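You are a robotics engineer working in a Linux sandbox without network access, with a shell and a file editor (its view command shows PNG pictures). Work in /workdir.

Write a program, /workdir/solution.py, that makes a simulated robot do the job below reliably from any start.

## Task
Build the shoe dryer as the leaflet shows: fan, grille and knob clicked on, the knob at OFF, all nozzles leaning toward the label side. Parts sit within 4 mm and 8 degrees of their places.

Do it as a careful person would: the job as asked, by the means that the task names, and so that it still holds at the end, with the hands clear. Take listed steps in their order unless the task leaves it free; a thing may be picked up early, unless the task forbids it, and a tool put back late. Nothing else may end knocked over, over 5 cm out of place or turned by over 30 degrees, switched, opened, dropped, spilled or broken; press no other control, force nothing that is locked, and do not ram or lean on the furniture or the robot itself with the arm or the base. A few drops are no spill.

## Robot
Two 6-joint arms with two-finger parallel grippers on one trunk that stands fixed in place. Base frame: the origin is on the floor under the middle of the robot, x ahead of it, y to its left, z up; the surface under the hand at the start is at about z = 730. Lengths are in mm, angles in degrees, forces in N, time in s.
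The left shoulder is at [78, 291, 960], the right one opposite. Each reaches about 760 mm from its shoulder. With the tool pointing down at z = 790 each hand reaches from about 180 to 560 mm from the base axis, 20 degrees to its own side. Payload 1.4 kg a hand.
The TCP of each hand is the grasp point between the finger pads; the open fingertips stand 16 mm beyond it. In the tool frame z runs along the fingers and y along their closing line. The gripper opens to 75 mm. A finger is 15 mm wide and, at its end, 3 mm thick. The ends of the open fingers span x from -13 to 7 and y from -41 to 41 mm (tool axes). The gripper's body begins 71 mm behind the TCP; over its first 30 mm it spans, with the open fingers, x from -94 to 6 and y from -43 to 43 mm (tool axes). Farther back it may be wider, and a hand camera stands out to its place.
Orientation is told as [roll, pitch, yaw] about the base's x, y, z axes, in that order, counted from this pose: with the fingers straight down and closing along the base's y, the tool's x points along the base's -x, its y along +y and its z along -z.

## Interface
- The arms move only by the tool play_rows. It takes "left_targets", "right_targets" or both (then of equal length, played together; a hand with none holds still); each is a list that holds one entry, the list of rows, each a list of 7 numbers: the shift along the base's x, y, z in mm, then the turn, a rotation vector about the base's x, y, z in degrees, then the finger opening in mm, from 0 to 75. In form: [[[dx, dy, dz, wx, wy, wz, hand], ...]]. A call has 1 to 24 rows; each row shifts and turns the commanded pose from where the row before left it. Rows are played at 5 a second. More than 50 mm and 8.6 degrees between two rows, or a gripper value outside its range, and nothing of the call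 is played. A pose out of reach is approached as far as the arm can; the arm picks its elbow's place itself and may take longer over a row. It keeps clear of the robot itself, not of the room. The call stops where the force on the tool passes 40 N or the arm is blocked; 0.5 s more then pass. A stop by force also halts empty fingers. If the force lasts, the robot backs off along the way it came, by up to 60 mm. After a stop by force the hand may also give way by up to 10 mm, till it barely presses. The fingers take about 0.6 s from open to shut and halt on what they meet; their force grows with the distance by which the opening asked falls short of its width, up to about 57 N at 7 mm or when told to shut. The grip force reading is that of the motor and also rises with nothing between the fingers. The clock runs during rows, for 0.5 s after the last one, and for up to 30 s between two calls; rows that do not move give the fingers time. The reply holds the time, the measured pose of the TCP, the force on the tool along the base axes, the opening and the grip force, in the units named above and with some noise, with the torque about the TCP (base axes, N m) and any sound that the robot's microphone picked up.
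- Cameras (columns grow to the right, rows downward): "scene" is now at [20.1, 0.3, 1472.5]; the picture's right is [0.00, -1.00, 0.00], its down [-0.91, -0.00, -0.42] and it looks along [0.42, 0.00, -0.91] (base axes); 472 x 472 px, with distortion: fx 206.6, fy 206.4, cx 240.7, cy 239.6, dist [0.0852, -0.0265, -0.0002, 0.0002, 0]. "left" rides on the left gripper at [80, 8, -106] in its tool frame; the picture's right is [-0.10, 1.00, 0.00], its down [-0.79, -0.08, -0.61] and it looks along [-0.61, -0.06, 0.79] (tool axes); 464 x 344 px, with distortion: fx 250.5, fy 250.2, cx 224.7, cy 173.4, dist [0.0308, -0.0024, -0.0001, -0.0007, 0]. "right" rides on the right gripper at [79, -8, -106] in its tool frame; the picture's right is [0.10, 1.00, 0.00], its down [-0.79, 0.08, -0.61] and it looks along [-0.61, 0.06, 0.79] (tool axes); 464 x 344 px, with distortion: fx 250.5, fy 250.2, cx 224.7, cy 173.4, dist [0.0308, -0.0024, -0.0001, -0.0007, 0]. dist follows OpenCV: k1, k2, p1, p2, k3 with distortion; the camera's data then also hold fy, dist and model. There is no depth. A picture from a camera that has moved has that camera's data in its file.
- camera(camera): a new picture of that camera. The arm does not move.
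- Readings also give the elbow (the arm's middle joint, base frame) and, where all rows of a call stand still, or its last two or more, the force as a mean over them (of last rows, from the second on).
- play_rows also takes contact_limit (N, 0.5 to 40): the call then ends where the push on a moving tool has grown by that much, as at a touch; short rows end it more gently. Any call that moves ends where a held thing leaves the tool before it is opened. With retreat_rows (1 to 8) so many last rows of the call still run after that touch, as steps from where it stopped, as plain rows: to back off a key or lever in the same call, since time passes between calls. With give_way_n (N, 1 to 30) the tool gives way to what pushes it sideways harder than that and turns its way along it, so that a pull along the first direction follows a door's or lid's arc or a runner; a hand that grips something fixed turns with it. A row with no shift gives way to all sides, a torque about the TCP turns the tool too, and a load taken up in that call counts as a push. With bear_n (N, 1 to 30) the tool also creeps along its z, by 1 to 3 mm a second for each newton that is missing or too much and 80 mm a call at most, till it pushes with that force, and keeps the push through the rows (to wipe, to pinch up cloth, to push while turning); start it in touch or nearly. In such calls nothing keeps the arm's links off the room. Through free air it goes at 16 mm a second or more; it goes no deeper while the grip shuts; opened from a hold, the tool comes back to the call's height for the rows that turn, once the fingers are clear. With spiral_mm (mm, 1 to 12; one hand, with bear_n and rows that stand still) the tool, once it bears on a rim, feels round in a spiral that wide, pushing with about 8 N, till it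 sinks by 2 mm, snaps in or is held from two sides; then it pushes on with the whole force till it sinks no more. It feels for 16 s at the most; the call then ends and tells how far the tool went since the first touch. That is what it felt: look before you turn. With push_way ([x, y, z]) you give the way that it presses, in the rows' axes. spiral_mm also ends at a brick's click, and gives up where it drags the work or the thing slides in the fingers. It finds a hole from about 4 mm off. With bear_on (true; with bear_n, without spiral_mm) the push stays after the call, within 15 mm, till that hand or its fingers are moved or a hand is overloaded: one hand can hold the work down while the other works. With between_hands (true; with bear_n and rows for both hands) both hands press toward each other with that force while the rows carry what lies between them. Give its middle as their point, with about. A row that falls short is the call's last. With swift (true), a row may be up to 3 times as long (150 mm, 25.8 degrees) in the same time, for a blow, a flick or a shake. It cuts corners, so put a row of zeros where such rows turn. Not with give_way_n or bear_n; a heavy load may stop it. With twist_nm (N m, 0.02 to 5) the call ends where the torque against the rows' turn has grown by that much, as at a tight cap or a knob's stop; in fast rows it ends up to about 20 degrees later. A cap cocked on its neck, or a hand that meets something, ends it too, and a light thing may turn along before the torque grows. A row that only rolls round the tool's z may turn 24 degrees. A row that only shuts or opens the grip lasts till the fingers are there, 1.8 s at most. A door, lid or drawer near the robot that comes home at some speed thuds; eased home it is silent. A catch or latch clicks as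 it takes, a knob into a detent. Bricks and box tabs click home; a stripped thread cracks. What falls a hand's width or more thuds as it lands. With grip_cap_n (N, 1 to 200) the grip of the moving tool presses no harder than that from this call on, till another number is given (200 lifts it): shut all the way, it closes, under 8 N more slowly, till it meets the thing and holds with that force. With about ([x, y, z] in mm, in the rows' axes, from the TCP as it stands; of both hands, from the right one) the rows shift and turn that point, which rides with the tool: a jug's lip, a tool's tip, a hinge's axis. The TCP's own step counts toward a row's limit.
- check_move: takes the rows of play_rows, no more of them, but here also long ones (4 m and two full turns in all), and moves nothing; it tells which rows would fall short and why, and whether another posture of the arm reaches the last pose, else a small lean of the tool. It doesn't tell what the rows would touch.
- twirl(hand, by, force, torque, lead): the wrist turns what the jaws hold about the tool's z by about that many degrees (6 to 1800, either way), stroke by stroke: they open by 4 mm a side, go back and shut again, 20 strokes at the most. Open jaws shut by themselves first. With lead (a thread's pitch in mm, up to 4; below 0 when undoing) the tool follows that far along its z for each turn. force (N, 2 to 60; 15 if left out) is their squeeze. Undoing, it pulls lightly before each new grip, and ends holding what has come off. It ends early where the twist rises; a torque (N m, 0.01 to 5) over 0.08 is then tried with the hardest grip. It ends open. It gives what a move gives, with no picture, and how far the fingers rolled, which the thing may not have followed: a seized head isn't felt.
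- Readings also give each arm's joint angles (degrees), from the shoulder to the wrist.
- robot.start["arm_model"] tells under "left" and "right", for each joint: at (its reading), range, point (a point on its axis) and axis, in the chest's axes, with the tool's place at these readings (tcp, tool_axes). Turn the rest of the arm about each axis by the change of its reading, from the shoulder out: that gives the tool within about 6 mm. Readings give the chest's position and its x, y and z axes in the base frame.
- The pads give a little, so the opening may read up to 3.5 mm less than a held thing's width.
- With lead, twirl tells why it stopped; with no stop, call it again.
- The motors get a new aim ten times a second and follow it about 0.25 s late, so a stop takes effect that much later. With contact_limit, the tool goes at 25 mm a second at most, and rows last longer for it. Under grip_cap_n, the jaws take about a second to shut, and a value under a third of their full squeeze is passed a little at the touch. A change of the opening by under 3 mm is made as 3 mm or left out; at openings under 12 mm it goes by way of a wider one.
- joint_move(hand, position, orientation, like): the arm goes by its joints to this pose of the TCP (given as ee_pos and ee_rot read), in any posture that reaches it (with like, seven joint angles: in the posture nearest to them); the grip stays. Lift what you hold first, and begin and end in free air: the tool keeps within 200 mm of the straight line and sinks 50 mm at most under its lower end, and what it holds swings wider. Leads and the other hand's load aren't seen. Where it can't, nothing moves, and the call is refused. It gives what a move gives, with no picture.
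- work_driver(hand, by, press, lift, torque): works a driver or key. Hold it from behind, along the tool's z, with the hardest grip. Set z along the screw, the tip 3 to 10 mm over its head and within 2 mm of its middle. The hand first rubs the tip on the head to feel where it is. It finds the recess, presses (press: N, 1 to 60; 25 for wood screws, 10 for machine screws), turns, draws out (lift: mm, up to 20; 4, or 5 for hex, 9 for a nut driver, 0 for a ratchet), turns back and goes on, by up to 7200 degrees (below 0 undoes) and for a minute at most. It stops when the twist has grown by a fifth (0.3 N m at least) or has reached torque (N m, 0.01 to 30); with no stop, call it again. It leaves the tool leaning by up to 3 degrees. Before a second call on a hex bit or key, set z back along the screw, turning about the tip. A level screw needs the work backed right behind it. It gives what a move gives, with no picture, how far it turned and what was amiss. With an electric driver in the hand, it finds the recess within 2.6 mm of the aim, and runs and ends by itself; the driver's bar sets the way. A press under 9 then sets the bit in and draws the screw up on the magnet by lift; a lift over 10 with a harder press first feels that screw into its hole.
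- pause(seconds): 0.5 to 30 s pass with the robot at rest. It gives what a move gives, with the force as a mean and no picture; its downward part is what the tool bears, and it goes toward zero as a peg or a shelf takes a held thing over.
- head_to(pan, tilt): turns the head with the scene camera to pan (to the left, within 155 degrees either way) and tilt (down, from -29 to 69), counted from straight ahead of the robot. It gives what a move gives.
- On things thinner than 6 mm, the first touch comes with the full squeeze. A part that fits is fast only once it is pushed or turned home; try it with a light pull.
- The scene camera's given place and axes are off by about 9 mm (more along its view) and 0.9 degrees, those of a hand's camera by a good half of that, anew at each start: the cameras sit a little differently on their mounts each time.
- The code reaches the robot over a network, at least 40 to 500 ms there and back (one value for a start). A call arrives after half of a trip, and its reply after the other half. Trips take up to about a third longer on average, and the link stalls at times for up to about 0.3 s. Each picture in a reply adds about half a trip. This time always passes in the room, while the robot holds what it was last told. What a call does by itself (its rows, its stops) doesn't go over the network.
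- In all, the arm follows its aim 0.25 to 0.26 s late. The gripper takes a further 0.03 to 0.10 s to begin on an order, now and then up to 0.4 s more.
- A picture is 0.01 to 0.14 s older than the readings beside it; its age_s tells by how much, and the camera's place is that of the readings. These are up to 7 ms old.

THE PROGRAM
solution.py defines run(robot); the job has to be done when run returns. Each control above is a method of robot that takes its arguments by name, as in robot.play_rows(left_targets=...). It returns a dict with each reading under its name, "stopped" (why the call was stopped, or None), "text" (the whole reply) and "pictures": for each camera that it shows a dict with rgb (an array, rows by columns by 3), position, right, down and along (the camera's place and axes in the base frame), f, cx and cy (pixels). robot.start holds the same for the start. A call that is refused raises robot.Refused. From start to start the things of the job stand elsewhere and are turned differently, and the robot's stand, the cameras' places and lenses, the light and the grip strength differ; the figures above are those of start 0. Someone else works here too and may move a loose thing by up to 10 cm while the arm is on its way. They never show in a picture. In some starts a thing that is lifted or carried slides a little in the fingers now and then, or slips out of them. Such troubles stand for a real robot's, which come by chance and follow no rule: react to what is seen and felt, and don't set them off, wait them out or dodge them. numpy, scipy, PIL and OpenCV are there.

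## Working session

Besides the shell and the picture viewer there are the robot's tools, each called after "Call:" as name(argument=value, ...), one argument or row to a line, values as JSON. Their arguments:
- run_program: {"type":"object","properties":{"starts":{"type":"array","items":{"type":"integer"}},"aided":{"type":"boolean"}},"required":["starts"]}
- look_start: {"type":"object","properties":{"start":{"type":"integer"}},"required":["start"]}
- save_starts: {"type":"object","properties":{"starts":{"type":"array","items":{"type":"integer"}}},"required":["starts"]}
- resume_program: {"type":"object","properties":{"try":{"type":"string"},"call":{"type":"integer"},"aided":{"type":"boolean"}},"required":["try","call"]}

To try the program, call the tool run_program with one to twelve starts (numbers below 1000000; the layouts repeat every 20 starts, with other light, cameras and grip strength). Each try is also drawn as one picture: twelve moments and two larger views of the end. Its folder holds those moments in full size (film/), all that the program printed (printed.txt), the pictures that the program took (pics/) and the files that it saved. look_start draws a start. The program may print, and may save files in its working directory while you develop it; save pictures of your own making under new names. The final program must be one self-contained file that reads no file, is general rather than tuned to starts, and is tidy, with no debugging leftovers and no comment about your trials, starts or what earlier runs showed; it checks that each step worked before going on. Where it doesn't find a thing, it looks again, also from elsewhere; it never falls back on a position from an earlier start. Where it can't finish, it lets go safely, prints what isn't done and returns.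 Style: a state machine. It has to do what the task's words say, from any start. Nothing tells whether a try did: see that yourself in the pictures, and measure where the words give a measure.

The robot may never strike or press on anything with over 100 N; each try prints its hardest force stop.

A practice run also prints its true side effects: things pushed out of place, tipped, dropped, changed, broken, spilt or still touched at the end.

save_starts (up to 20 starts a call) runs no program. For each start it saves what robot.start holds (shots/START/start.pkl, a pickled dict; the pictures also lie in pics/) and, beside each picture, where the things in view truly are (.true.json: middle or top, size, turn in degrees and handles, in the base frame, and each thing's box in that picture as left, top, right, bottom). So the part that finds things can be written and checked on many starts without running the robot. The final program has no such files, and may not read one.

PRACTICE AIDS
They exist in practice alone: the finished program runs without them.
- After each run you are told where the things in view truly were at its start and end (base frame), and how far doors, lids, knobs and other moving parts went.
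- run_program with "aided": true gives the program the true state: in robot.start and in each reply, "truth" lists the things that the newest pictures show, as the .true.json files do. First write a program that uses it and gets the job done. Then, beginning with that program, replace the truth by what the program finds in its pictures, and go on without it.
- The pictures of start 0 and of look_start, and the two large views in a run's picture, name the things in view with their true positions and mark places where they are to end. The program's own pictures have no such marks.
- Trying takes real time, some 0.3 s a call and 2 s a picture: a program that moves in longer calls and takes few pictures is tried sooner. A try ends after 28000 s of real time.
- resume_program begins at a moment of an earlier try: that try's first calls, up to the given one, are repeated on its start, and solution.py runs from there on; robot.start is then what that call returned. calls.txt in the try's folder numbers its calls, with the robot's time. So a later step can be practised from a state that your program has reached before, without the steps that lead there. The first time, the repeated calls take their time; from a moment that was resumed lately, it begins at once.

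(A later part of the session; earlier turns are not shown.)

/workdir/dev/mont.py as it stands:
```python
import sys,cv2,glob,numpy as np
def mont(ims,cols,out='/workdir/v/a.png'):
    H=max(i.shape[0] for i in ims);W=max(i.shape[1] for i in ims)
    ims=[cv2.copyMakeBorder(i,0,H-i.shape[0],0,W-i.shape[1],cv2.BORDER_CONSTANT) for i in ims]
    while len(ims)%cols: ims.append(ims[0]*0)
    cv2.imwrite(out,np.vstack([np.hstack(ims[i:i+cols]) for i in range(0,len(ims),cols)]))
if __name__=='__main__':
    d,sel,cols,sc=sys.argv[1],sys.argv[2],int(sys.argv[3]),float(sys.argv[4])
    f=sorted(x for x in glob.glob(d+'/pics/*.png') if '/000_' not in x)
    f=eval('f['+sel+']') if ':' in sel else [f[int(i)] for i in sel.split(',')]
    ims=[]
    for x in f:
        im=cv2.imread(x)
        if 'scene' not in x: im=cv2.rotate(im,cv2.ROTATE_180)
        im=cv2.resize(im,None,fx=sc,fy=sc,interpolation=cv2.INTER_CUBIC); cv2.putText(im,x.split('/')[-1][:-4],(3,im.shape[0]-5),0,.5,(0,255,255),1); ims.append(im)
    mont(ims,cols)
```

View /workdir/v/a.png

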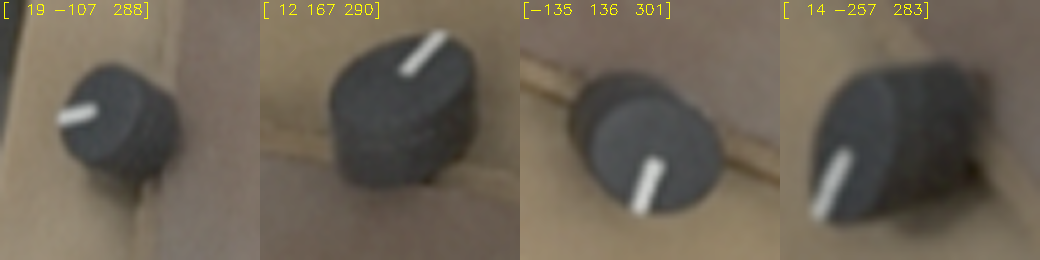

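```bash
cd /workdir && wc -l src/*.py && ls dev runs | head -150
```

```text
   180 src/a_geometry.py
   132 src/b_mesh.py
   124 src/c_fixtures.py
   258 src/d_vision.py
   221 src/e_rig.py
   213 src/f_parts.py
   128 src/g_world.py
   241 src/h_arm.py
   235 src/i_eyes.py
   175 src/i_find.py
   144 src/j_plan.py
   244 src/k_hands.py
   233 src/l_job.py
   135 src/z_dev.py
  2663 total
dev:
__pycache__
ba.py
base2.pkl
cal2.py
dbg.py
ed.py
ex.py
finger.pkl
free.pkl
kin.py
layout.txt
lib.py
mont.py
n.txt
noz.pkl
noz2.pkl
offs.txt
resume.txt
see.py
setbacks.txt
sh.py
sol_exp1.py
sol_exp2.py
sol_exp3.py
sol_exp4.py
sol_exp5.py
sol_survey.py
t1.py
t10.py
t11.py
t12.py
t13.py
t14.py
t15.py
t16.py
t17.py
t18.py
t19.py
t2.py
t20.py
t21.py
t22.py
t23.py
t24.py
t25.py
t26.py
t27.py
t28.py
t29.py
t3.py
t30.py
t31.py
t32.py
t33.py
t34.py
t35.py
t36.py
t37.py
t4.py
t40.py
t41.py
t42.py
t43.py
t44.py
t45.py
t46.py
t47.py
t48.py
t49.py
t5.py
t6.py
t7.py
t8.py
t9.py
x1.py
x2.py
zoom.py

runs:
002_start1
003_start7
004_start15
005_start15
006_start2
007_start2
008_start2
009_start10
010_start10
011_start0
012_start16
012_start19
012_start3
012_start8
013_start8
014_start1
015_start5
016_start5
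017_start10
018_start12
018_start15
018_start3
019_start10
020_start11
021_start11
022_start31
023_start31
024_start31
025_start31
026_start31
027_start31
028_start31
029_start31
030_start31
031_start11
032_start11
033_start11
034_start11
035_start11
036_start11
037_start10
037_start18
038_start1
038_start12
038_start18
038_start4
```

```bash
cd /workdir && cat src/i_find.py && cat dev/t40.py
```

```text
# ---------------------------------------------------------------- finding parts

LINE_CONTRAST = 0.3
KNOB_LINE = box(np.linspace(-1.05, 1.05, 4), np.linspace(1.35, 12.35, 17), [0])


def behind_base(rig, eye, points):
    """Which points the base hides from an eye."""
    back = inv(rig.place("base"))
    eye, rays = move(back, eye), move(back, points) - move(back, eye)
    crossings = (np.array([(-139, -84, 0), (139, 84, BASE_TOP - 1)]) - eye)[:, None] / np.where(abs(rays) < 1e-6, 1e-6, rays)
    return np.maximum(crossings.min(0).max(-1), 0) < np.minimum(crossings.max(0).min(-1), 1)


def coverage(picture, kind, T, screens):
    """How many points of a part a picture could show, and the share of them that has its colour."""
    points = move(inv(picture.T) @ T, kind.skin)
    uv = picture.pixel(points)
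    shown = picture.sees(uv) & (points[:, 2] > 20)
    for mesh, place in screens:
        back = inv(place)
        shown[shown] = ~mesh.hides(back[:3, 3], move(back, points[shown]))
    return shown.mean(), picture.sample(picture.tones[kind.colour], uv[None])[0][shown].sum() / max(shown.sum(), 1)


def line_turn(picture, T):
    """Fits a blurred white bar to a knob's top; returns how far that bar is turned from the knob's y axis."""
    v, u = np.nonzero(picture.cover(inv(picture.T) @ T, [oval(11, 11, KNOB.height)]) > picture.blind)
    pixels, light = np.c_[u, v], picture.bright[v, u]

    def misfit(guess):
        x, y, turn, blur = guess
        spots = picture.project(move(T @ pose(rz(turn), (x, y, KNOB.height)), KNOB_LINE))
        model = np.c_[np.exp(-0.5 * (norm(pixels[:, None] - spots) / blur) ** 2).sum(1), np.ones(len(light))]
        return np.r_[(model @ np.linalg.lstsq(model, light, rcond=None)[0] - light) / 0.05, x, y, turn / 10]

    return least_squares(misfit, [0, 0, 0, 1.2], loss="soft_l1", x_scale=[1, 1, 5, 0.5]).x[2] if len(light) > 120 else 0.0


def with_line(T, pictures):
    """A knob's pose turned so that its y axis lies along the white line on its top, and that line's contrast."""
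    turns, excess, weights = np.arange(-180, 180, 2), 0.0, 0.0
    rays = move(T, np.linspace((0, 3.5, KNOB.height), (0, 10, KNOB.height), 9) @ rz(-turns))
    for picture in pictures:
        eye, uv = move(inv(T), picture.T[:3, 3]) - KNOB.height * UP, picture.project(rays)
        shown = picture.sees(uv)
        if angle_between(eye, UP) < 74 and shown.mean() > 0.7:
            light, weight = picture.sample(picture.bright, uv), eye[2] / norm(eye) ** 3
            excess = excess + weight * ((light - np.median(light)) * shown).mean(1) / (np.median(light) + 0.1)
            weights += weight
    contrast = np.max(excess) / weights if weights else 0.0
    if contrast < LINE_CONTRAST:
        return T, contrast
    peak = np.maximum(excess - excess.max() / 2, 0) * (abs((turns - turns[excess.argmax()] + 180) % 360 - 180) < 40)
    T = T @ pose(rz(heading(peak @ rz(turns)[:, :2, 0])))
    turn = line_turn(min(pictures, key=lambda picture: norm(picture.T[:3, 3] - T[:3, 3])), T)
    print('    line', round(contrast, 2), heading(peak @ rz(turns)[:, :2, 0]).round(1), round(turn, 1), file=LOG)  # DEV
    return T @ pose(rz(turn)), contrast


class Search:
    """Finds loose parts in calibrated pictures: votes of their colour in space propose poses, edges decide."""

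    CELL = 5.0
    LOW = np.array([160.0, -660.0, TABLE_LEVEL - 3])
    SHAPE = (132, 264, 31)
    COLOURS = ("dark", "orange", "blue")

    def __init__(self, eyes, pictures):
        self.eyes, self.world, self.rng, self.pictures = eyes, eyes.world, eyes.rng, pictures
        cells = self.LOW + self.CELL * np.indices(self.SHAPE).reshape(3, -1).T
        self.cells = cells[(cells[:, 2] > self.world.ground(cells) - 3) & (self.world.table.distance(cells) < 10)]
        hits, misses = np.zeros((len(self.cells), 3)), np.zeros(len(self.cells))
        for picture in sorted(pictures, key=lambda picture: picture.camera != "scene"):
            shown, tones, plain = self._tones(picture)
            hits[shown] += tones * np.where(plain[:, None], 1, (0.15, 0.7, 0.7))
            misses[shown] += 1 - tones.max(1)
            alive = misses < 2.8
            self.cells, hits, misses = self.cells[alive], hits[alive], misses[alive]
        self.index = tuple(np.round((self.cells - self.LOW) / self.CELL).astype(int).T)
        self.low = abs(self.cells[:, 2] - self.world.ground(self.cells) - 10) < 2.6
        self.votes = np.zeros((3, *self.SHAPE), np.float32)
        self.votes[(slice(None), *self.index)] = hits.T / (hits.max(1) + 2.5 * misses + 0.3)
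        for _, T, hull in self.world.solids(["board", "base"]):
            self._clear(T, hull)

    def _tones(self, picture):
        """The cells that a picture shows, their tones there, and whether the ground behind them is plain."""
        rig, back = self.world.rig, inv(picture.T)
        known = [move(part.T, hull.verts) for part in self.world.parts if part.T is not None for hull in part.kind.hulls]
        points = move(back, self.cells)
        shown = np.flatnonzero((points[:, 2] > 40) & (abs(points[:, :2]).max(1) < 1.3 * points[:, 2]))
        uv = picture.pixel(points[shown])
        inside = picture.sees(uv)
        shown, (u, v) = shown[inside], np.round(uv[inside]).astype(int).T
        free = (picture.cover(back, known)[v, u] == 0) & ~behind_base(rig, picture.T[:3, 3], self.cells[shown])
        shown, u, v = shown[free], u[free], v[free]
        base = back @ rig.place("base")
        busy = picture.cover(base, [FIXTURES["base"].hulls[0].verts], 2) > picture.cover(base, [rounded(135, 80, 20, BASE_TOP)])
        busy |= (picture.cover(base, HOLES) | picture.cover(back @ rig.place("leaflet"), [LEAFLET_CORNERS.reshape(-1, 3)])) > 0
        plain = ~busy[v, u] & (self.world.table.distance(picture.on_level(np.c_[u, v], rig.level) + UP) < -4)
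        return shown, np.dstack([picture.tones[colour] for colour in self.COLOURS])[v, u], plain

    def _clear(self, T, hull):
        corners = move(T, hull.verts)
        near = np.flatnonzero(((self.cells > corners.min(0) - 5) & (self.cells < corners.max(0) + 5)).all(1))
        near = near[hull.distance(move(inv(T), self.cells[near])) < 4]
        self.votes[(slice(None), *(index[near] for index in self.index))] = 0

    def _scores(self, kind, poses, count=None):
        volume = self.votes[self.COLOURS.index(kind.colour)]
        places = (np.moveaxis((move(poses, points[:count]) - self.LOW) / self.CELL, -1, 0) for points in (kind.skin, kind.halo))
        skin, halo = (ndimage.map_coordinates(volume, at, order=1, mode="nearest") for at in places)
        return skin.mean(-1) - 0.9 * halo.mean(-1)

    def _refine(self, kind, T):
        """The best pose on the ground near T, tilted only where that pays."""
        best = np.zeros((1, 6))
        for scale in (1, 0.7, 0.45, 0.25):
            tilting = self.rng.random((200, 1)) < 0.4
            noise = self.rng.normal(size=(200, 6)) * scale * np.where(tilting, (4, 4, 0, 14, 14, 8), (5, 5, 0, 0, 0, 14))
            steps = np.vstack([best, best[self.rng.integers(len(best), size=200)] + noise])
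            poses = self.world.grounded(kind, stepped(T @ pose(p=kind.centre), steps) @ pose(p=-kind.centre))
            scores = self._scores(kind, poses) - 0.03 * np.tanh(norm(steps[:, 3:5]) / 6)
            order = np.argsort(-scores)
            best = steps[order[:8]]
        return scores[order[0]], poses[order[0]]

    def spots(self, colour, gap, count):
        """Places just over the ground where a colour has more votes than all around, the clearest first."""
        volume = self.votes[self.COLOURS.index(colour)]
        contrast = ndimage.uniform_filter(volume, (3, 3, 1)) - ndimage.uniform_filter(volume, (19, 19, 1))
        contrast = contrast[self.index] * self.low
        spots, found = self.cells[contrast > 0.25][np.argsort(-contrast[contrast > 0.25])], []
        while len(spots) and len(found) < count:
            found.append(spots[0])
            spots = spots[norm(spots - spots[0]) > gap]
        return np.reshape(found, (-1, 3))

    def proposals(self, kind):
        """For place after place, the likeliest first, the poses that a part may have there."""
        spots = self.spots(kind.colour, 6, 400)
        spots[:, 2] = self.world.ground(spots)
        spins = [SPINS[:1 if len(kind.alike) > 4 and abs(rest[2, 2]) > 0.99 else None] @ rest for rest in kind.rests]
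        poses = (pose(p=spots)[:, None] @ np.concatenate(spins)).reshape(-1, 4, 4)
        scores, centres = self._scores(kind, poses, 28), move(poses, [kind.centre])[:, 0]
        while len(poses) and scores.max() > 0.2:
            near = norm(centres - centres[scores.argmax()]) < 12 + kind.radius / 2
            local = self.world.grounded(kind, poses[near])
            merits, found = self._scores(kind, local), []
            for wanted in [*np.unique(np.round(local[:, 2, :3], 2), axis=0), None, None]:
                choice = merits if wanted is None else np.where(norm(local[:, 2, :3] - wanted) < 0.1, merits, -9)
                if choice.max() > -9:
                    T = local[choice.argmax()]
                    found.append(self._refine(kind, T))
                    merits[kind.same(local, T, 99, 50)] = -9
            found.sort(key=lambda entry: -entry[0])
            yield [T for i, (score, T) in enumerate(found)
                   if score > max(found[0][0] - 0.2, 0.2) and not any(kind.same(U, T, 6, 15) for _, U in found[:i])]
            poses, scores, centres = poses[~near], scores[~near], centres[~near]

    def locate(self, part):
        """Gives a part the best pose that the pictures bear out, if there is one."""
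        kind, results = part.kind, [(0, None)]
        for poses in itertools.islice(self.proposals(kind), 4):
            results += [self.eyes.fit_loose(kind, T, self.pictures) for T in poses]
            quality, T = max(results, key=lambda result: result[0])
            if quality > 0.7:
                break
        quality, T = max(results, key=lambda result: result[0])
        print('   ', kind.name, [round(float(r[0]), 2) for r in results[1:]], None if T is None else move(T, kind.centre).round(), file=LOG)  # DEV
        if quality > 0.52:
            part.T = T
            for hull in kind.hulls:
                self._clear(T, hull)
from t36 import *
from mont import mont
import lib
w,white,P=lib.load('/workdir/runs/031_start11/'+sys.argv[1]); revive(P,white)
e=Eyes(None,w,{},np.random.default_rng(0));e.white=white
S=Search(e,P)
for p in w.parts:
    if p.T is None: S.locate(p)
ims=[]
for p in w.parts:
    row=[]
    for pic in P:
        sh,share=coverage(pic,p.kind,p.T,e.screens(pic,[p]))
        if sh>.5:
            row.append((pic.camera[0],round(float(share),2)))
            if p.kind is FAN or (pic.camera=='scene' and p.kind.colour=='dark'):
                uv=pic.project(p.centre);r=int(pic.focal[0]*40/norm(pic.T[:3,3]-p.centre))+3
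                u,v=np.round(uv).astype(int)
                a=cv2.getRectSubPix(pic.raw[...,::-1].copy(),(2*r,2*r),(float(u),float(v)));b=cv2.getRectSubPix(pic.tones['dark'],(2*r,2*r),(float(u),float(v)))
                b=cv2.cvtColor((b*255).astype(np.uint8),cv2.COLOR_GRAY2BGR)
                ims.append(np.vstack([cv2.resize(x,(200,200),interpolation=cv2.INTER_CUBIC) for x in (a,b)]))
    print(p.kind.name,row)
mont(ims,6)
```

```bash
cd /workdir && cat src/i_eyes.py && cat dev/t36.py
```

```text
# ---------------------------------------------------------------- looking


class Eyes:
    """Takes pictures, masks the robot in them, and keeps the calibration up to date from them."""

    def __init__(self, robot, world, arms, rng):
        self.robot, self.world, self.rig, self.arms, self.rng = robot, world, world.rig, arms, rng
        self.white = {}

    def shoot(self, camera):
        picture = Picture(camera, self.robot.camera(camera=camera)["pictures"][camera])
        picture.postures = {side: arm.joints for side, arm in self.arms.items() if side != camera}
        if camera in SIDE:
            picture.opening = self.arms[camera].width
            picture.joints = inverse(camera, picture.told @ inv(self.rig.told_mount[camera]))
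        self.prepare(picture)
        return picture

    def prepare(self, picture):
        """Gives a picture its best known pose, its mask and its tones."""
        picture.T = self.rig.camera(picture)
        edges = [np.linspace(a, b, 40) for a, b in itertools.combinations(TRUNK.verts, 2)]
        blind = picture.cover(inv(picture.T), [np.vstack(edges)])
        for side, q in picture.postures.items():
            hand = move(self.rig.tool(side, q), [(-30, y, z) for y in (-35, 35) for z in (-15, -70)] + [(-44, 0, -150), (70, 0, -112)])
            blind |= picture.cover_beads(*self.rig.links(side, q)) | picture.cover_beads(hand, np.full(len(hand), 60))
        if picture.camera in SIDE:
            blind |= picture.cover(inv(self.rig.mount[picture.camera]), gripper_pieces(picture.opening), grow=3)
        picture.blind = blind
        if picture.camera in self.white:
            picture.shade(self.white[picture.camera])

    def balance(self, picture):
        """Takes a camera's white from the top of the base."""
        top = box(np.arange(-110, 111, 10), np.arange(-60, 61, 10), [BASE_TOP])
        self.white[picture.camera] = picture.white_at(move(self.rig.place("base"), top))
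        picture.shade(self.white[picture.camera])

    def screens(self, picture, skip=()):
        """The meshes that can hide things in a picture, posed in its camera."""
        back = inv(picture.T)
        found = [(FIXTURES[name].meshes[0], back @ self.rig.place(name)) for name in ("base", "board") if name not in skip]
        return found + [(part.kind.meshes[0], back @ part.T) for part in self.world.parts
                        if part.T is not None and part not in skip]

    def learn(self, picture, names=("base", "board"), more=()):
        """Updates the calibration from the fixtures in a picture; tells for each whether it fitted."""
        self.rig.drift(picture)
        results = {}
        for name in names:
            results[name] = self.rig.observe(picture, name, [*self.screens(picture, [name]), *more], self.rng)
            picture.T = self.rig.camera(picture)
            self.world.carry_fitted()
            if results[name] is not None: picture.notes = getattr(picture, 'notes', []) + [(results[name], *self.rig.note)]  # DEV
        return results

    def fit_loose(self, kind, T, pictures, skip=()):
        """Fits a loose part near T to the nearest pictures that show it; returns how well, and its pose."""
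        views, shares = [], []
        for picture in sorted(pictures, key=lambda picture: norm(picture.T[:3, 3] - T[:3, 3])):
            screens = self.screens(picture, skip)
            shown, share = coverage(picture, kind, T, screens)
            if shown > 0.45 and len(views) < 5:
                views.append((picture, inv(picture.T), screens, 0.8))
                shares.append(share)
        if not views:
            return 0.0, T
        fit = Fit(views, kind.meshes, T, spread_in_room(T, kind.centre, 6, 6, 4, 10, 10, 12))
        rest, askew = kind.nearest_rest(fit.T)
        rest = self.world.grounded(kind, rest)
        if askew < 12 and abs(rest[2, 3] - fit.T[2, 3]) < 6:
            flat = Fit(views, kind.meshes, rest, spread_in_room(rest, kind.centre, 3, 3, 0.8, 0.5, 0.5, 6), (3, 2, 2))
            fit = flat if flat.quality > fit.quality - 0.05 else fit
        share = np.mean([coverage(picture, kind, fit.T, screens)[1] for picture, _, screens, _ in views])
        floating = abs(self.world.grounded(kind, fit.T)[2, 3] - fit.T[2, 3])
        return fit.quality * ramp(share, 0.35, 0.75) * ramp(floating, 22, 5) * ramp(fit.count, 0, 60), fit.T

    def refit(self, picture, part, *doubt):
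        """Fits a part anew where it should be, within shifts and turns along the room's axes; tells whether it is there."""
        kind, screens, back = part.kind, self.screens(picture, [part]), inv(picture.T)
        doubt, views = spread_in_room(part.T, kind.centre, *doubt), [(picture, back, screens, 0.01)]
        fit = Fit(views, kind.meshes, part.T, doubt)
        if fit.quality < 0.65:
            start = picture.T @ search_pose(picture, kind.meshes, back @ part.T, 3 * doubt, self.rng)
            fit = max(fit, Fit(views, kind.meshes, start, 3 * doubt, prior=part.T), key=lambda fit: fit.quality)
        there = fit.quality > 0.4 and coverage(picture, kind, fit.T, screens)[1] > 0.55
        print('    refit', kind.name, there, fit.count, round(fit.quality, 2), step_between(part.T, fit.T).round(1), round(fit.matches[0][2], 2), file=LOG)  # DEV
        show(picture, [(kind.meshes, back @ fit.T)], kind.name)  # DEV
        if there:
            part.T = with_line(fit.T, [picture])[0] if kind is KNOB else fit.T
        return there

    def see_hold(self, arm, *doubt, spin=0.0):
        """Fits the held part anew in a picture of its hand; returns that picture, or None if nothing fits.

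        The doubt is along and about the tool's axes, the spin about the part's own.
        The base's dark holes are masked, and a pose far from the last one must be clearly the better one.
        """
        picture, hold = self.shoot(arm.side), arm.held
        kind, back, masked = hold.part.kind, inv(self.rig.mount[arm.side]), copy.copy(picture)
        own = picture.cover(back @ hold.T, [hull.verts for hull in kind.hulls], grow=4)
        masked.blind = picture.blind | (picture.cover(inv(picture.T) @ self.rig.place("base"), HOLES, grow=2) > own)
        views, pads = [(masked, back, (), 0.01)], move(inv(hold.T), (0, 0, 9))
        fit = Fit(views, kind.meshes, hold.T, spread_in_room(hold.T, pads, *doubt) + spread(0, 0, 0, 0, 0, spin))
        log = [round(float(fit.merit(kind.colour)) / max(fit.count, 1), 2)]  # DEV
        for slide, turn, enough in ((4, 10, 0.8), (9, 40, 0.45)):
            if fit.merit(kind.colour) < enough * fit.count:
                wide = spread_in_room(hold.T, pads, slide, 0.4, slide, 3, turn, 3) + spread(0, 0, 0, 0, 0, 2 * spin)
                for start in (hold.T, inv(back) @ search_pose(masked, kind.meshes, back @ hold.T, wide, self.rng)):
                    other = Fit(views, kind.meshes, start, wide, prior=hold.T)
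                    log.append(round(float(other.merit(kind.colour)) / max(fit.count, 1), 2))  # DEV
                    far = norm(step_between(hold.T @ pose(p=pads), other.T @ pose(p=pads)))
                    if other.merit(kind.colour) > fit.merit(kind.colour) + 3 + 0.03 * fit.count + min(far / 3, 4):
                        fit = other
        print('    hold', fit.count, round(fit.quality, 2), log, step_between(hold.T, fit.T).round(1), round(fit.matches[0][2], 2), file=LOG)  # DEV
        if fit.merit(kind.colour) <= 0:
            show(picture, [(kind.meshes, back @ fit.T)], 'not held')  # DEV
            return None
        hold.T = fit.T
        if kind is KNOB:
            hold.T = inv(picture.T @ back) @ with_line(picture.T @ back @ fit.T, [picture])[0]
        return picture

    def miss_parts(self, picture):
        """Loses the loose parts that a picture should show and does not."""
        for part in self.world.parts:
            if part.T is not None and part.fitted is None:
                shown, share = coverage(picture, part.kind, part.T, self.screens(picture, [part]))
                if shown > 0.6 and share < 0.3:
                    print('  gone', part.kind.name, picture.camera, round(shown, 2), round(share, 2))  # DEV
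                    part.lose()

    def orient_knob(self, knob, pictures):
        """Finds which end of the knob bears the line, and where it points; an unseen line is on the lower end."""
        ends = sorted((knob.T, knob.T @ pose(rx(180), KNOB.height * UP)), key=lambda T: -T[2, 2])
        for looked_at in (None, *(end for end in ends if end[2, 2] > -0.5)):
            for side in sorted(SIDE, key=lambda side: -SIDE[side] * knob.centre[1]) if looked_at is not None else ():
                self.arms[OTHER[side]].park()
                if self.arms[side].go_view(knob.centre, (200, 400), lambda _, cameras: norm(cameras[:, :3, 3] - knob.centre) / 10
                                           + angle_between(cameras[:, :3, 3] - knob.centre, looked_at[:3, 2]), (25, 88), [knob, "board"]):
                    pictures = [*pictures, self.shoot(side)]
                    self.learn(pictures[-1])
                    break
            T, contrast = max((with_line(end, pictures) for end in ends), key=lambda reading: reading[1])
            if contrast > LINE_CONTRAST:
                knob.T = T
                return
        knob.T = ends[1]

    def find_base(self, picture):
        """Finds the base anew in a picture of the scene camera, unless it turns out to be where it was."""
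        state, doubt = self.rig.state.copy(), self.rig.doubt.copy()
        self.rig.put("base", search_base(picture, self.rig.level))
        self.world.carry_fitted()
        if not self.learn(picture, ["base"])["base"]:
            self.rig.state, self.rig.doubt = state, doubt
            self.world.carry_fitted()

    def scan(self, targets, wanted=3):
        """Near pictures that show each target from several directions."""
        pictures, ways = [], [[] for _ in targets]

        def novelty(i, eyes):
            return np.min([*(angle_between(eyes - targets[i], way) for way in ways[i]), np.full(len(eyes), 50)], 0)

        def cost(postures, cameras):
            eyes, points = cameras[:, :3, 3], move(inv(cameras), targets)
            x, y = points[..., 0] / points[..., 2], points[..., 1] / points[..., 2]
            worth = ((abs(x) < 0.65) & (abs(y + 0.28) < 0.25) & (points[..., 2] > 0)) * ramp(norm(points), 430, 230)
            gain = sum(worth[:, i] * novelty(i, eyes) * (1 + (i == index)) for i in range(len(targets)) if len(ways[i]) < wanted)
            return 0.05 * norm(postures - arm.joints) - gain

        for index in np.argsort(-targets[:, 1]):
            sides = sorted(SIDE, key=lambda side: -SIDE[side] * targets[index, 1])
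            for _ in range(wanted):
                for arm in map(self.arms.get, sides if len(ways[index]) < wanted else ()):
                    self.arms[OTHER[arm.side]].park()
                    if arm.go_view(targets[index], (200, 420), cost, (38, 88), ["board"]):
                        picture = self.shoot(arm.side)
                        self.learn(picture)
                        self.miss_parts(picture)
                        pictures.append(picture)
                        eye = picture.T[:3, 3]
                        shown = picture.sees(picture.project(targets), 22) & (norm(targets - eye) < 400)
                        for i in np.flatnonzero(shown & ~behind_base(self.rig, eye, targets)):
                            ways[i] += [eye - targets[i]] * int(novelty(i, eye[None])[0] > 18)
                        break
        return pictures

    def find_fixtures(self):
        """Finds the base, the board and the leaflet in a new picture of the scene camera."""
        picture = self.shoot("scene")
        middle = plan_points(self.rig.level + BASE_TOP)[40:150:2, 100:280:2].reshape(-1, 3)
        uv = picture.project(middle)
        colours = picture.sample(picture.image, uv[None])[0][picture.sees(uv)]
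        picture.shade(np.median(colours[np.argsort(colours.min(1))[-len(colours) // 20:]], 0))
        self.rig.put("base", search_base(picture, self.rig.level))
        self.balance(picture)
        self.rig.put("board", search_board(picture, self.rig.level))
        self.rig.put("leaflet", search_leaflet(picture, self.rig.level))
        results = self.learn(picture, ("board", "base", "leaflet"))
        self.world.table = search_table(picture, self.rig.level, self.rig.place("board"))
        return picture, results

    def survey(self, side):
        """Pictures of the base and of this arm's half of the table, from postures that differ widely."""
        arm, pictures = self.arms[side], []
        base, board = self.rig.place("base")[:3, 3], self.rig.place("board")[:3, 3]
        spots = [(-110, 60), (-90, 260), (-60, 440), (130, 420), (170, 200), (20, 250)]
        targets = [base + BASE_TOP * UP] * 3 + [board + [x, y * SIDE[side], 25] for x, y in spots]

        def cost(postures, cameras):
            novelty = [norm((postures - picture.joints) * [1, 1, 1, 1, 1, 0.6]) for picture in pictures]
            return norm(cameras[:, :3, 3] - target) / 6 + 0.1 * abs(postures[:, 5]) - np.min([*novelty, np.full(len(cameras), 55)], 0)

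        for target in targets:
            if not arm.go_view(target, (220, 460), cost, (40, 88), skip=["base", "board"]):
                continue
            picture = self.shoot(side)
            if not pictures:
                self.balance(picture)
                if not self.rig.fit_mount(side, [picture], self.rng):
                    continue
                self.prepare(picture)
            self.learn(picture)
            pictures.append(picture)
        return pictures

    def review(self, pictures):
        """Goes through the survey's pictures once more, now that the estimates are close."""
        for picture in pictures:
            self.rig.last_joints = {side: np.full(6, 1e3) for side in SIDE}
            self.prepare(picture)
            self.learn(picture, ("board", "base", "leaflet") if picture.camera == "scene" else ("base", "board"))
from t22 import *
def setup(rig,white):
    w=World(rig);w.parts=[Part(s.kind) for st in leaflet_steps() for s in st];w.parts.sort(key=lambda p:KINDS.index(p.kind))
    e=Eyes(None,w,{},np.random.default_rng(0));e.white=white;return w,e
def report(w,s):
    th=[t for t in truth(s) if t['name'] in KN]
    for p in w.parts:
        if p.T is None: print('  MISSING',p.kind.name);continue
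        v=move(p.T,p.kind.verts);c=p.centre
        t=min([t for t in th if KN[t['name']] is p.kind],key=lambda t:norm(t['centre']-c),default=None)
        if t is None: print('  no truth',p.kind.name,c);continue
        tilt=angle_between(p.T[:3,2],UP);d=abs(tilt-t['tilt']);d=min(d,abs(180-tilt-t['tilt'])) if 'tube' in t['name'] or 'filter' in t['name'] else d
        if norm(c-t['centre'])>3.5 or d>4: print('  OFF',p.kind.name,c,(c-t['centre']),round(tilt),t['tilt'])
if __name__=='__main__':
  for s in map(int,sys.argv[1:]):
    rig,white,P=load_survey(f'012_start{s}','survey2');w,e=setup(rig,white);w.table=search_table(P[-1],rig.level,rig.place("board"));print(w.table.verts[::2,:2].round().tolist());t=time.time()
    S=Search(e,P);print('layout',s,len(S.cells),round(time.time()-t,1))
    for p in w.parts: S.locate(p)
    print(round(time.time()-t,1));report(w,s)
```

```bash
cd /workdir && cat src/f_parts.py
```

```text
# ---------------------------------------------------------------- the parts
# A part's frame lies in the middle of its underside, with z up as when it is fitted.

PICK_GAP = 18.0
RELEASE_GAP = 6.0
SPINS = pose(rz(np.arange(0, 360, 15)))


def grip_family(centre, pad, width, headings, leans, cost=0.0):
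    """Grips, each as tool pose, width and cost, that put a point between the pads on a centre.

    At heading 0 the fingers close along the part's y; the lean turns the tool about that line.
    """
    return [(pose(rz(turn) @ ry(-lean) @ TOOL_DOWN, centre) @ pose(p=-np.array(pad)), width, cost + (lean / 60) ** 2)
            for turn in headings for lean in leans]


def thinned(points, gap):
    """Indices of a subset of the points that leaves none farther than gap from it."""
    chosen, apart = [0], norm(points - points[0])
    while apart.max() > gap:
        chosen.append(apart.argmax())
        apart = np.minimum(apart, norm(points - points[chosen[-1]]))
    return np.array(chosen)


class Kind:
    """A sort of part: its looks, its solid shape, the poses that look alike, and how to grip it.

    Waists are oval sections, as y, z and the two half axes, that can be gripped from any side.
    """

    def __init__(self, name, mesh, stacks, twins, grips, squeeze=200, marked=False, waists=()):
        self.name, self.colour, self.meshes, self.squeeze, self.waists = name, mesh.colour, [mesh], squeeze, waists
        self.twins = self.alike = twins
        self.hulls = [Hull(np.vstack(rings)) for rings in stacks]
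        self.verts = np.vstack([hull.verts for hull in self.hulls])
        self.centre, self.radius, self.height = mesh.centre, mesh.radius, self.verts[:, 2].max()
        cells = box(*(np.arange(low - 9, high + 10, 2) for low, high in zip(self.verts.min(0), self.verts.max(0))))
        depth = self.distance(cells)
        self.mass_centre = cells[depth < 0].mean(0)
        skin, halo = cells[(depth < -1) & (depth > -3)], cells[(depth > 5) & (depth < 8)]
        self.skin, self.halo = skin[thinned(skin, self.radius / 6)], halo[thinned(halo, 2 + self.radius / 5)]
        self.corners = self.verts[thinned(self.verts, 2.5)]
        self.rests = self._rests()
        self.grips, self.widths, self.grip_costs = self._usable(grips)
        if marked:
            self.grips = (twins[:, None] @ self.grips).reshape(-1, 4, 4)
            self.widths, self.grip_costs = np.tile([self.widths, self.grip_costs], len(twins))
            self.twins = twins[:1]

    def distance(self, points):
        return np.min([hull.distance(points) for hull in self.hulls], 0)

    def _usable(self, grips):
        tools, widths, costs = map(np.array, zip(*grips))
        free = self._clear_of_gripper(tools, widths + PICK_GAP, 1.5) & self._clear_of_gripper(tools, widths, -2.5)
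        return tools[free], widths[free], costs[free]

    def grips_at(self, T):
        """The grips with their widths and costs; for a lying part also those across its waists with level fingers."""
        usual = self.grips, self.widths, self.grip_costs
        if not len(self.waists) or abs(T[2, 2]) > 0.85:
            return usual
        turn = heading(T[2, :2])
        level = [grip for y, z, a, b in self.waists for side in ((0, 180) if len(self.twins) == 1 else (0,)) for grip in grip_family(
            (0, y, z), (-1, 0, 8), 2 * norm(rz(turn)[:2, 1] * (a, b)), [turn + side], range(-120, 121, 10), 2.0)]
        return tuple(map(np.concatenate, zip(usual, self._usable(level))))

    def _clear_of_gripper(self, tools, openings, gap):
        spheres = gripper_spheres(openings)
        return np.array([(self.distance(move(T, s[:, :3])) - s[:, 3]).min() > gap for T, s in zip(tools, spheres)])

    def _rests(self):
        """Poses in which the part stays put on level ground at z = 0, with its mass over the origin."""
        faces = ConvexHull(self.verts - self.mass_centre).equations
        downs = [-UP]
        for face in faces[np.argsort(-faces[:, 3])]:
            lowest = (faces[faces[:, :3] @ face[:3] > 0.94, 3] < face[3] + 0.01).all()
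            if lowest and (self.twins[:, :3, :3] @ face[:3] @ np.transpose(downs)).max() < 0.85:
                downs.append(unit(face[:3] * (abs(face[:3]) > 0.09)))
        turns = np.array([turn_onto(down, -UP) for down in downs])
        rests = pose(turns, -turns @ self.mass_centre)
        return shifted(rests, -move(rests, self.verts)[..., 2].min(1)[:, None] * UP)

    def nearest_rest(self, T):
        """The pose near T in which the part would rest on level ground, and the angle to it."""
        downs = (self.rests[:, None] @ inv(self.alike))[..., 2, :3].reshape(-1, 3) @ T[:3, :3].T
        nearest = downs[downs[:, 2].argmax()]
        R = turn_onto(nearest, UP) @ T[:3, :3]
        return pose(R, move(T, self.centre) - R @ self.centre), angle_between(nearest, UP)

    def same(self, poses, T, shift, turn):
        """Which poses look like T, within a shift and a turn."""
        traces = np.einsum("...ij,nij->...n", poses[..., :3, :3], (T @ self.alike)[:, :3, :3]).max(-1)
        apart = norm(poses[..., :3, :3] @ self.centre + poses[..., :3, 3] - move(T, self.centre))
        return (apart < shift) & (traces > 1 + 2 * np.cos(np.radians(turn)))

    def nearest_twin(self, T, like):
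        """Of the poses that count as T, the one turned most like another."""
        twins = T @ self.twins
        return twins[np.einsum("nij,ij->n", twins[:, :3, :3], like[:3, :3]).argmax()]

    def spun_like(self, T, like, always=False):
        """A round part's pose, spun about its axis to be most like another; a marked part only on demand."""
        if len(self.alike if always else self.twins) < len(SPINS):
            return T
        R = T[:3, :3].T @ like[:3, :3]
        return T @ pose(rz(np.degrees(np.arctan2(R[1, 0] - R[0, 1], R[0, 0] + R[1, 1]))))


def with_flips(twins, height):
    return np.concatenate([twins, twins @ pose(rx(180), height * UP)])


def drum(radius, low, high):
    return [oval(radius, radius, z, count=24) for z in (low, high)]


def tube_kind(name, a, b, height):
    profile = [(2.35, 0), (1.8, 0), (0, 2.3), (0, height - 2.3), (1.8, height), (2.35, height), (2.35, 0)]
    mesh = Mesh("dark", loft([oval(a - inset, b - inset, z) for inset, z in profile]))
    waists = [(0, z, a, b) for z in np.arange(height - 16, 38, -17)]
    grips = [grip for _, z, _, _ in waists for turn, width, cost in ((0, 2 * b, 0), (90, 2 * a, 0.2))
             for grip in grip_family((0, 0, z), (-1, 0, 8), width, [turn], range(-90, 91, 10), cost)]
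    return Kind(name, mesh, [[oval(a, b, 0), oval(a, b, height)]], with_flips(pose(rz([0, 180])), height), grips, waists=waists)


def nozzle_kind(name, spigot, sections):
    """Sections, from the shoulder to the mouth, are ovals given as y, z, the two half axes and the tilt."""
    rows = CubicSpline(np.arange(len(sections)), sections)(np.linspace(0, len(sections) - 1, 16))
    rings = [oval(spigot[0] - inset, spigot[1] - inset, z, count=28) for inset, z in ((1.85, 0), (0, 3.4), (0, SPIGOT))]
    rings += [oval(a, b, 0, count=28) @ rx(tilt).T + [0, y, z] for y, z, a, b, tilt in rows]
    grips = [grip for (y, z, a, _, _), cost in zip(rows[[2, 5, 7, 8]], (0, 0.2, 1.2, 3))
             for grip in grip_family((0, y, z), (-1, 0, 8), 2 * a, (90, 270), range(-120, 121, 10), cost)]
    y, z, _, b, _ = rows[2]
    grips += grip_family((0, y, z - 1), (0, 0, 9), 2 * b, (0, 180), range(-110, 111, 10), 1.0)
    stacks = [rings[0:3], rings[3:9], rings[8:13], rings[12:]]
    return Kind(name, Mesh("orange", solid(rings)), stacks, np.eye(4)[None], grips, waists=rows[[2, 4], :4])


SPIGOT = 14.0
LEANS = range(-60, 71, 10)
FAN = Kind("fan", Mesh("dark", turned([(0, 0), (18.8, 0), (18.8, 2), (18, 2.1), (18, 15), (5.9, 15), (5.9, 28.9), (0, 28.9)]),
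                       vague=(1, 17)),
           [drum(18.8, 0, 15.5), drum(5.9, 15.5, 28.9)], SPINS,
           grip_family((0, 0, 25), (0.5, 0, 10.5), 11.8, [0], range(-60, 71, 5)))
FILTER = Kind("filter", Mesh("blue", turned([(0, 0), (21.4, 0), (22.4, 2.5), (22.4, 12.5), (21.4, 15), (0, 15)])),
              [drum(22.4, 0, 15)], with_flips(SPINS, 15), grip_family((0, 0, 13.5), (0.5, 0, 11), 44.8, [0], LEANS), squeeze=8)
GRILLE = Kind("grille", Mesh("dark", turned([(0, 17), (26, 17), (26, 0), (28.6, 0), (28.6, 19), (0, 19)])),
              [drum(28.6, 0, 19)], SPINS, grip_family((0, 0, 12), (0, 0, 9), 57, [0], LEANS))
KNOB = Kind("knob", Mesh("dark", turned([(0, 0), (13.3, 0), (13.3, 11), (12.9, 16.9), (0, 16.9)])),
            [drum(13.3, 0, 16.9)], SPINS, grip_family((0, 0, 12), (0.5, 0, 10), 26.6, [0], LEANS), marked=True)
SHORT_TUBE = tube_kind("short tube", 17.0, 13.45, 75)
LONG_TUBE = tube_kind("long tube", 21.9, 16.9, 130)
SMALL_NOZZLE = nozzle_kind("small nozzle", (13.3, 9.85), [
    (0, SPIGOT, 17.0, 13.5, 0), (-0.25, 25.95, 17.08, 13.45, 12.3), (-4.17, 36.35, 16.64, 11.38, 16.1),
    (-13.9, 46.73, 15.97, 9.23, 37.0), (-23.5, 54.2, 14.07, 6.63, 50.8), (-32.06, 59.92, 8.3, 2.79, 55.6)])
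LARGE_NOZZLE = nozzle_kind("large nozzle", (18.3, 13.35), [
    (0, SPIGOT, 22.03, 17.03, 0), (-1.27, 30.7, 21.97, 16.27, 12.8), (-8.33, 43.96, 21.38, 13.58, 20.7),
    (-20.64, 56.49, 20.68, 11.18, 43.4), (-34.36, 67.32, 18.53, 8.48, 49.2), (-48.0, 76.91, 10.88, 3.43, 55.1)])
KINDS = (LONG_TUBE, SHORT_TUBE, GRILLE, FAN, KNOB, LARGE_NOZZLE, SMALL_NOZZLE, FILTER)


class Seat:
    """Where a part belongs, as a pose in the base's frame.

    From its depth over that pose the part is hemmed in. At each of the catches it meets a rim if it
    is off the line; below the height called inside it has found its way in.
    """

    def __init__(self, kind, place, height, depth, catches=None, under=None):
        self.kind, self.T, self.under = kind, pose(p=(*place, height)), under
        self.depth, self.catches = depth, catches or [depth]
        self.inside = max(self.catches[-1] / 2, self.catches[-1] - 5)
        self.clicks = kind in (FAN, KNOB, GRILLE)
        self.part, self.setbacks = None, 0


def leaflet_steps():
    """The seats, grouped into the leaflet's steps."""
    fan = Seat(FAN, WELL, 29.5, WELL_RIM - 29.5, [32.0, 13.5])
    pad = Seat(FILTER, WELL, BASE_TOP, 4.8, under=fan)
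    caps = [Seat(KNOB, KNOB_SHAFT, BASE_TOP, 10), Seat(GRILLE, WELL, BASE_TOP, 15.5, [4.8], pad)]
    short, long = ([Seat(kind, place, BASE_TOP - SOCKET_DEPTH, SOCKET_DEPTH) for place in places]
                   for kind, places in ((SHORT_TUBE, SMALL_SOCKETS), (LONG_TUBE, LARGE_SOCKETS)))
    small, large = ([Seat(kind, tube.T[:2, 3], tube.T[2, 3] + tube.kind.height - SPIGOT, SPIGOT, under=tube) for tube in tubes]
                    for kind, tubes in ((SMALL_NOZZLE, short), (LARGE_NOZZLE, long)))
    return [[fan], [pad], caps, long + short, small, large]


class Part:
    """One part; its pose T is None while it is held or lost. Once fitted, it has a pose in the base's frame."""

    def __init__(self, kind):
        self.kind, self.T, self.fitted, self.last_seen = kind, None, None, None

    @property
    def centre(self):
        return move(self.T, self.kind.centre)

    def lose(self):
        self.last_seen, self.T, self.fitted = self.centre, None, None


class Hold:
    """A part in a hand, with its pose T in the tool's frame."""

    def __init__(self, side, part, T, width):
        self.side, self.part, self.T, self.width = side, part, T, width

    def spheres(self):
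        return np.c_[move(self.T, self.part.kind.skin), np.full(len(self.part.kind.skin), 4.0)]
```

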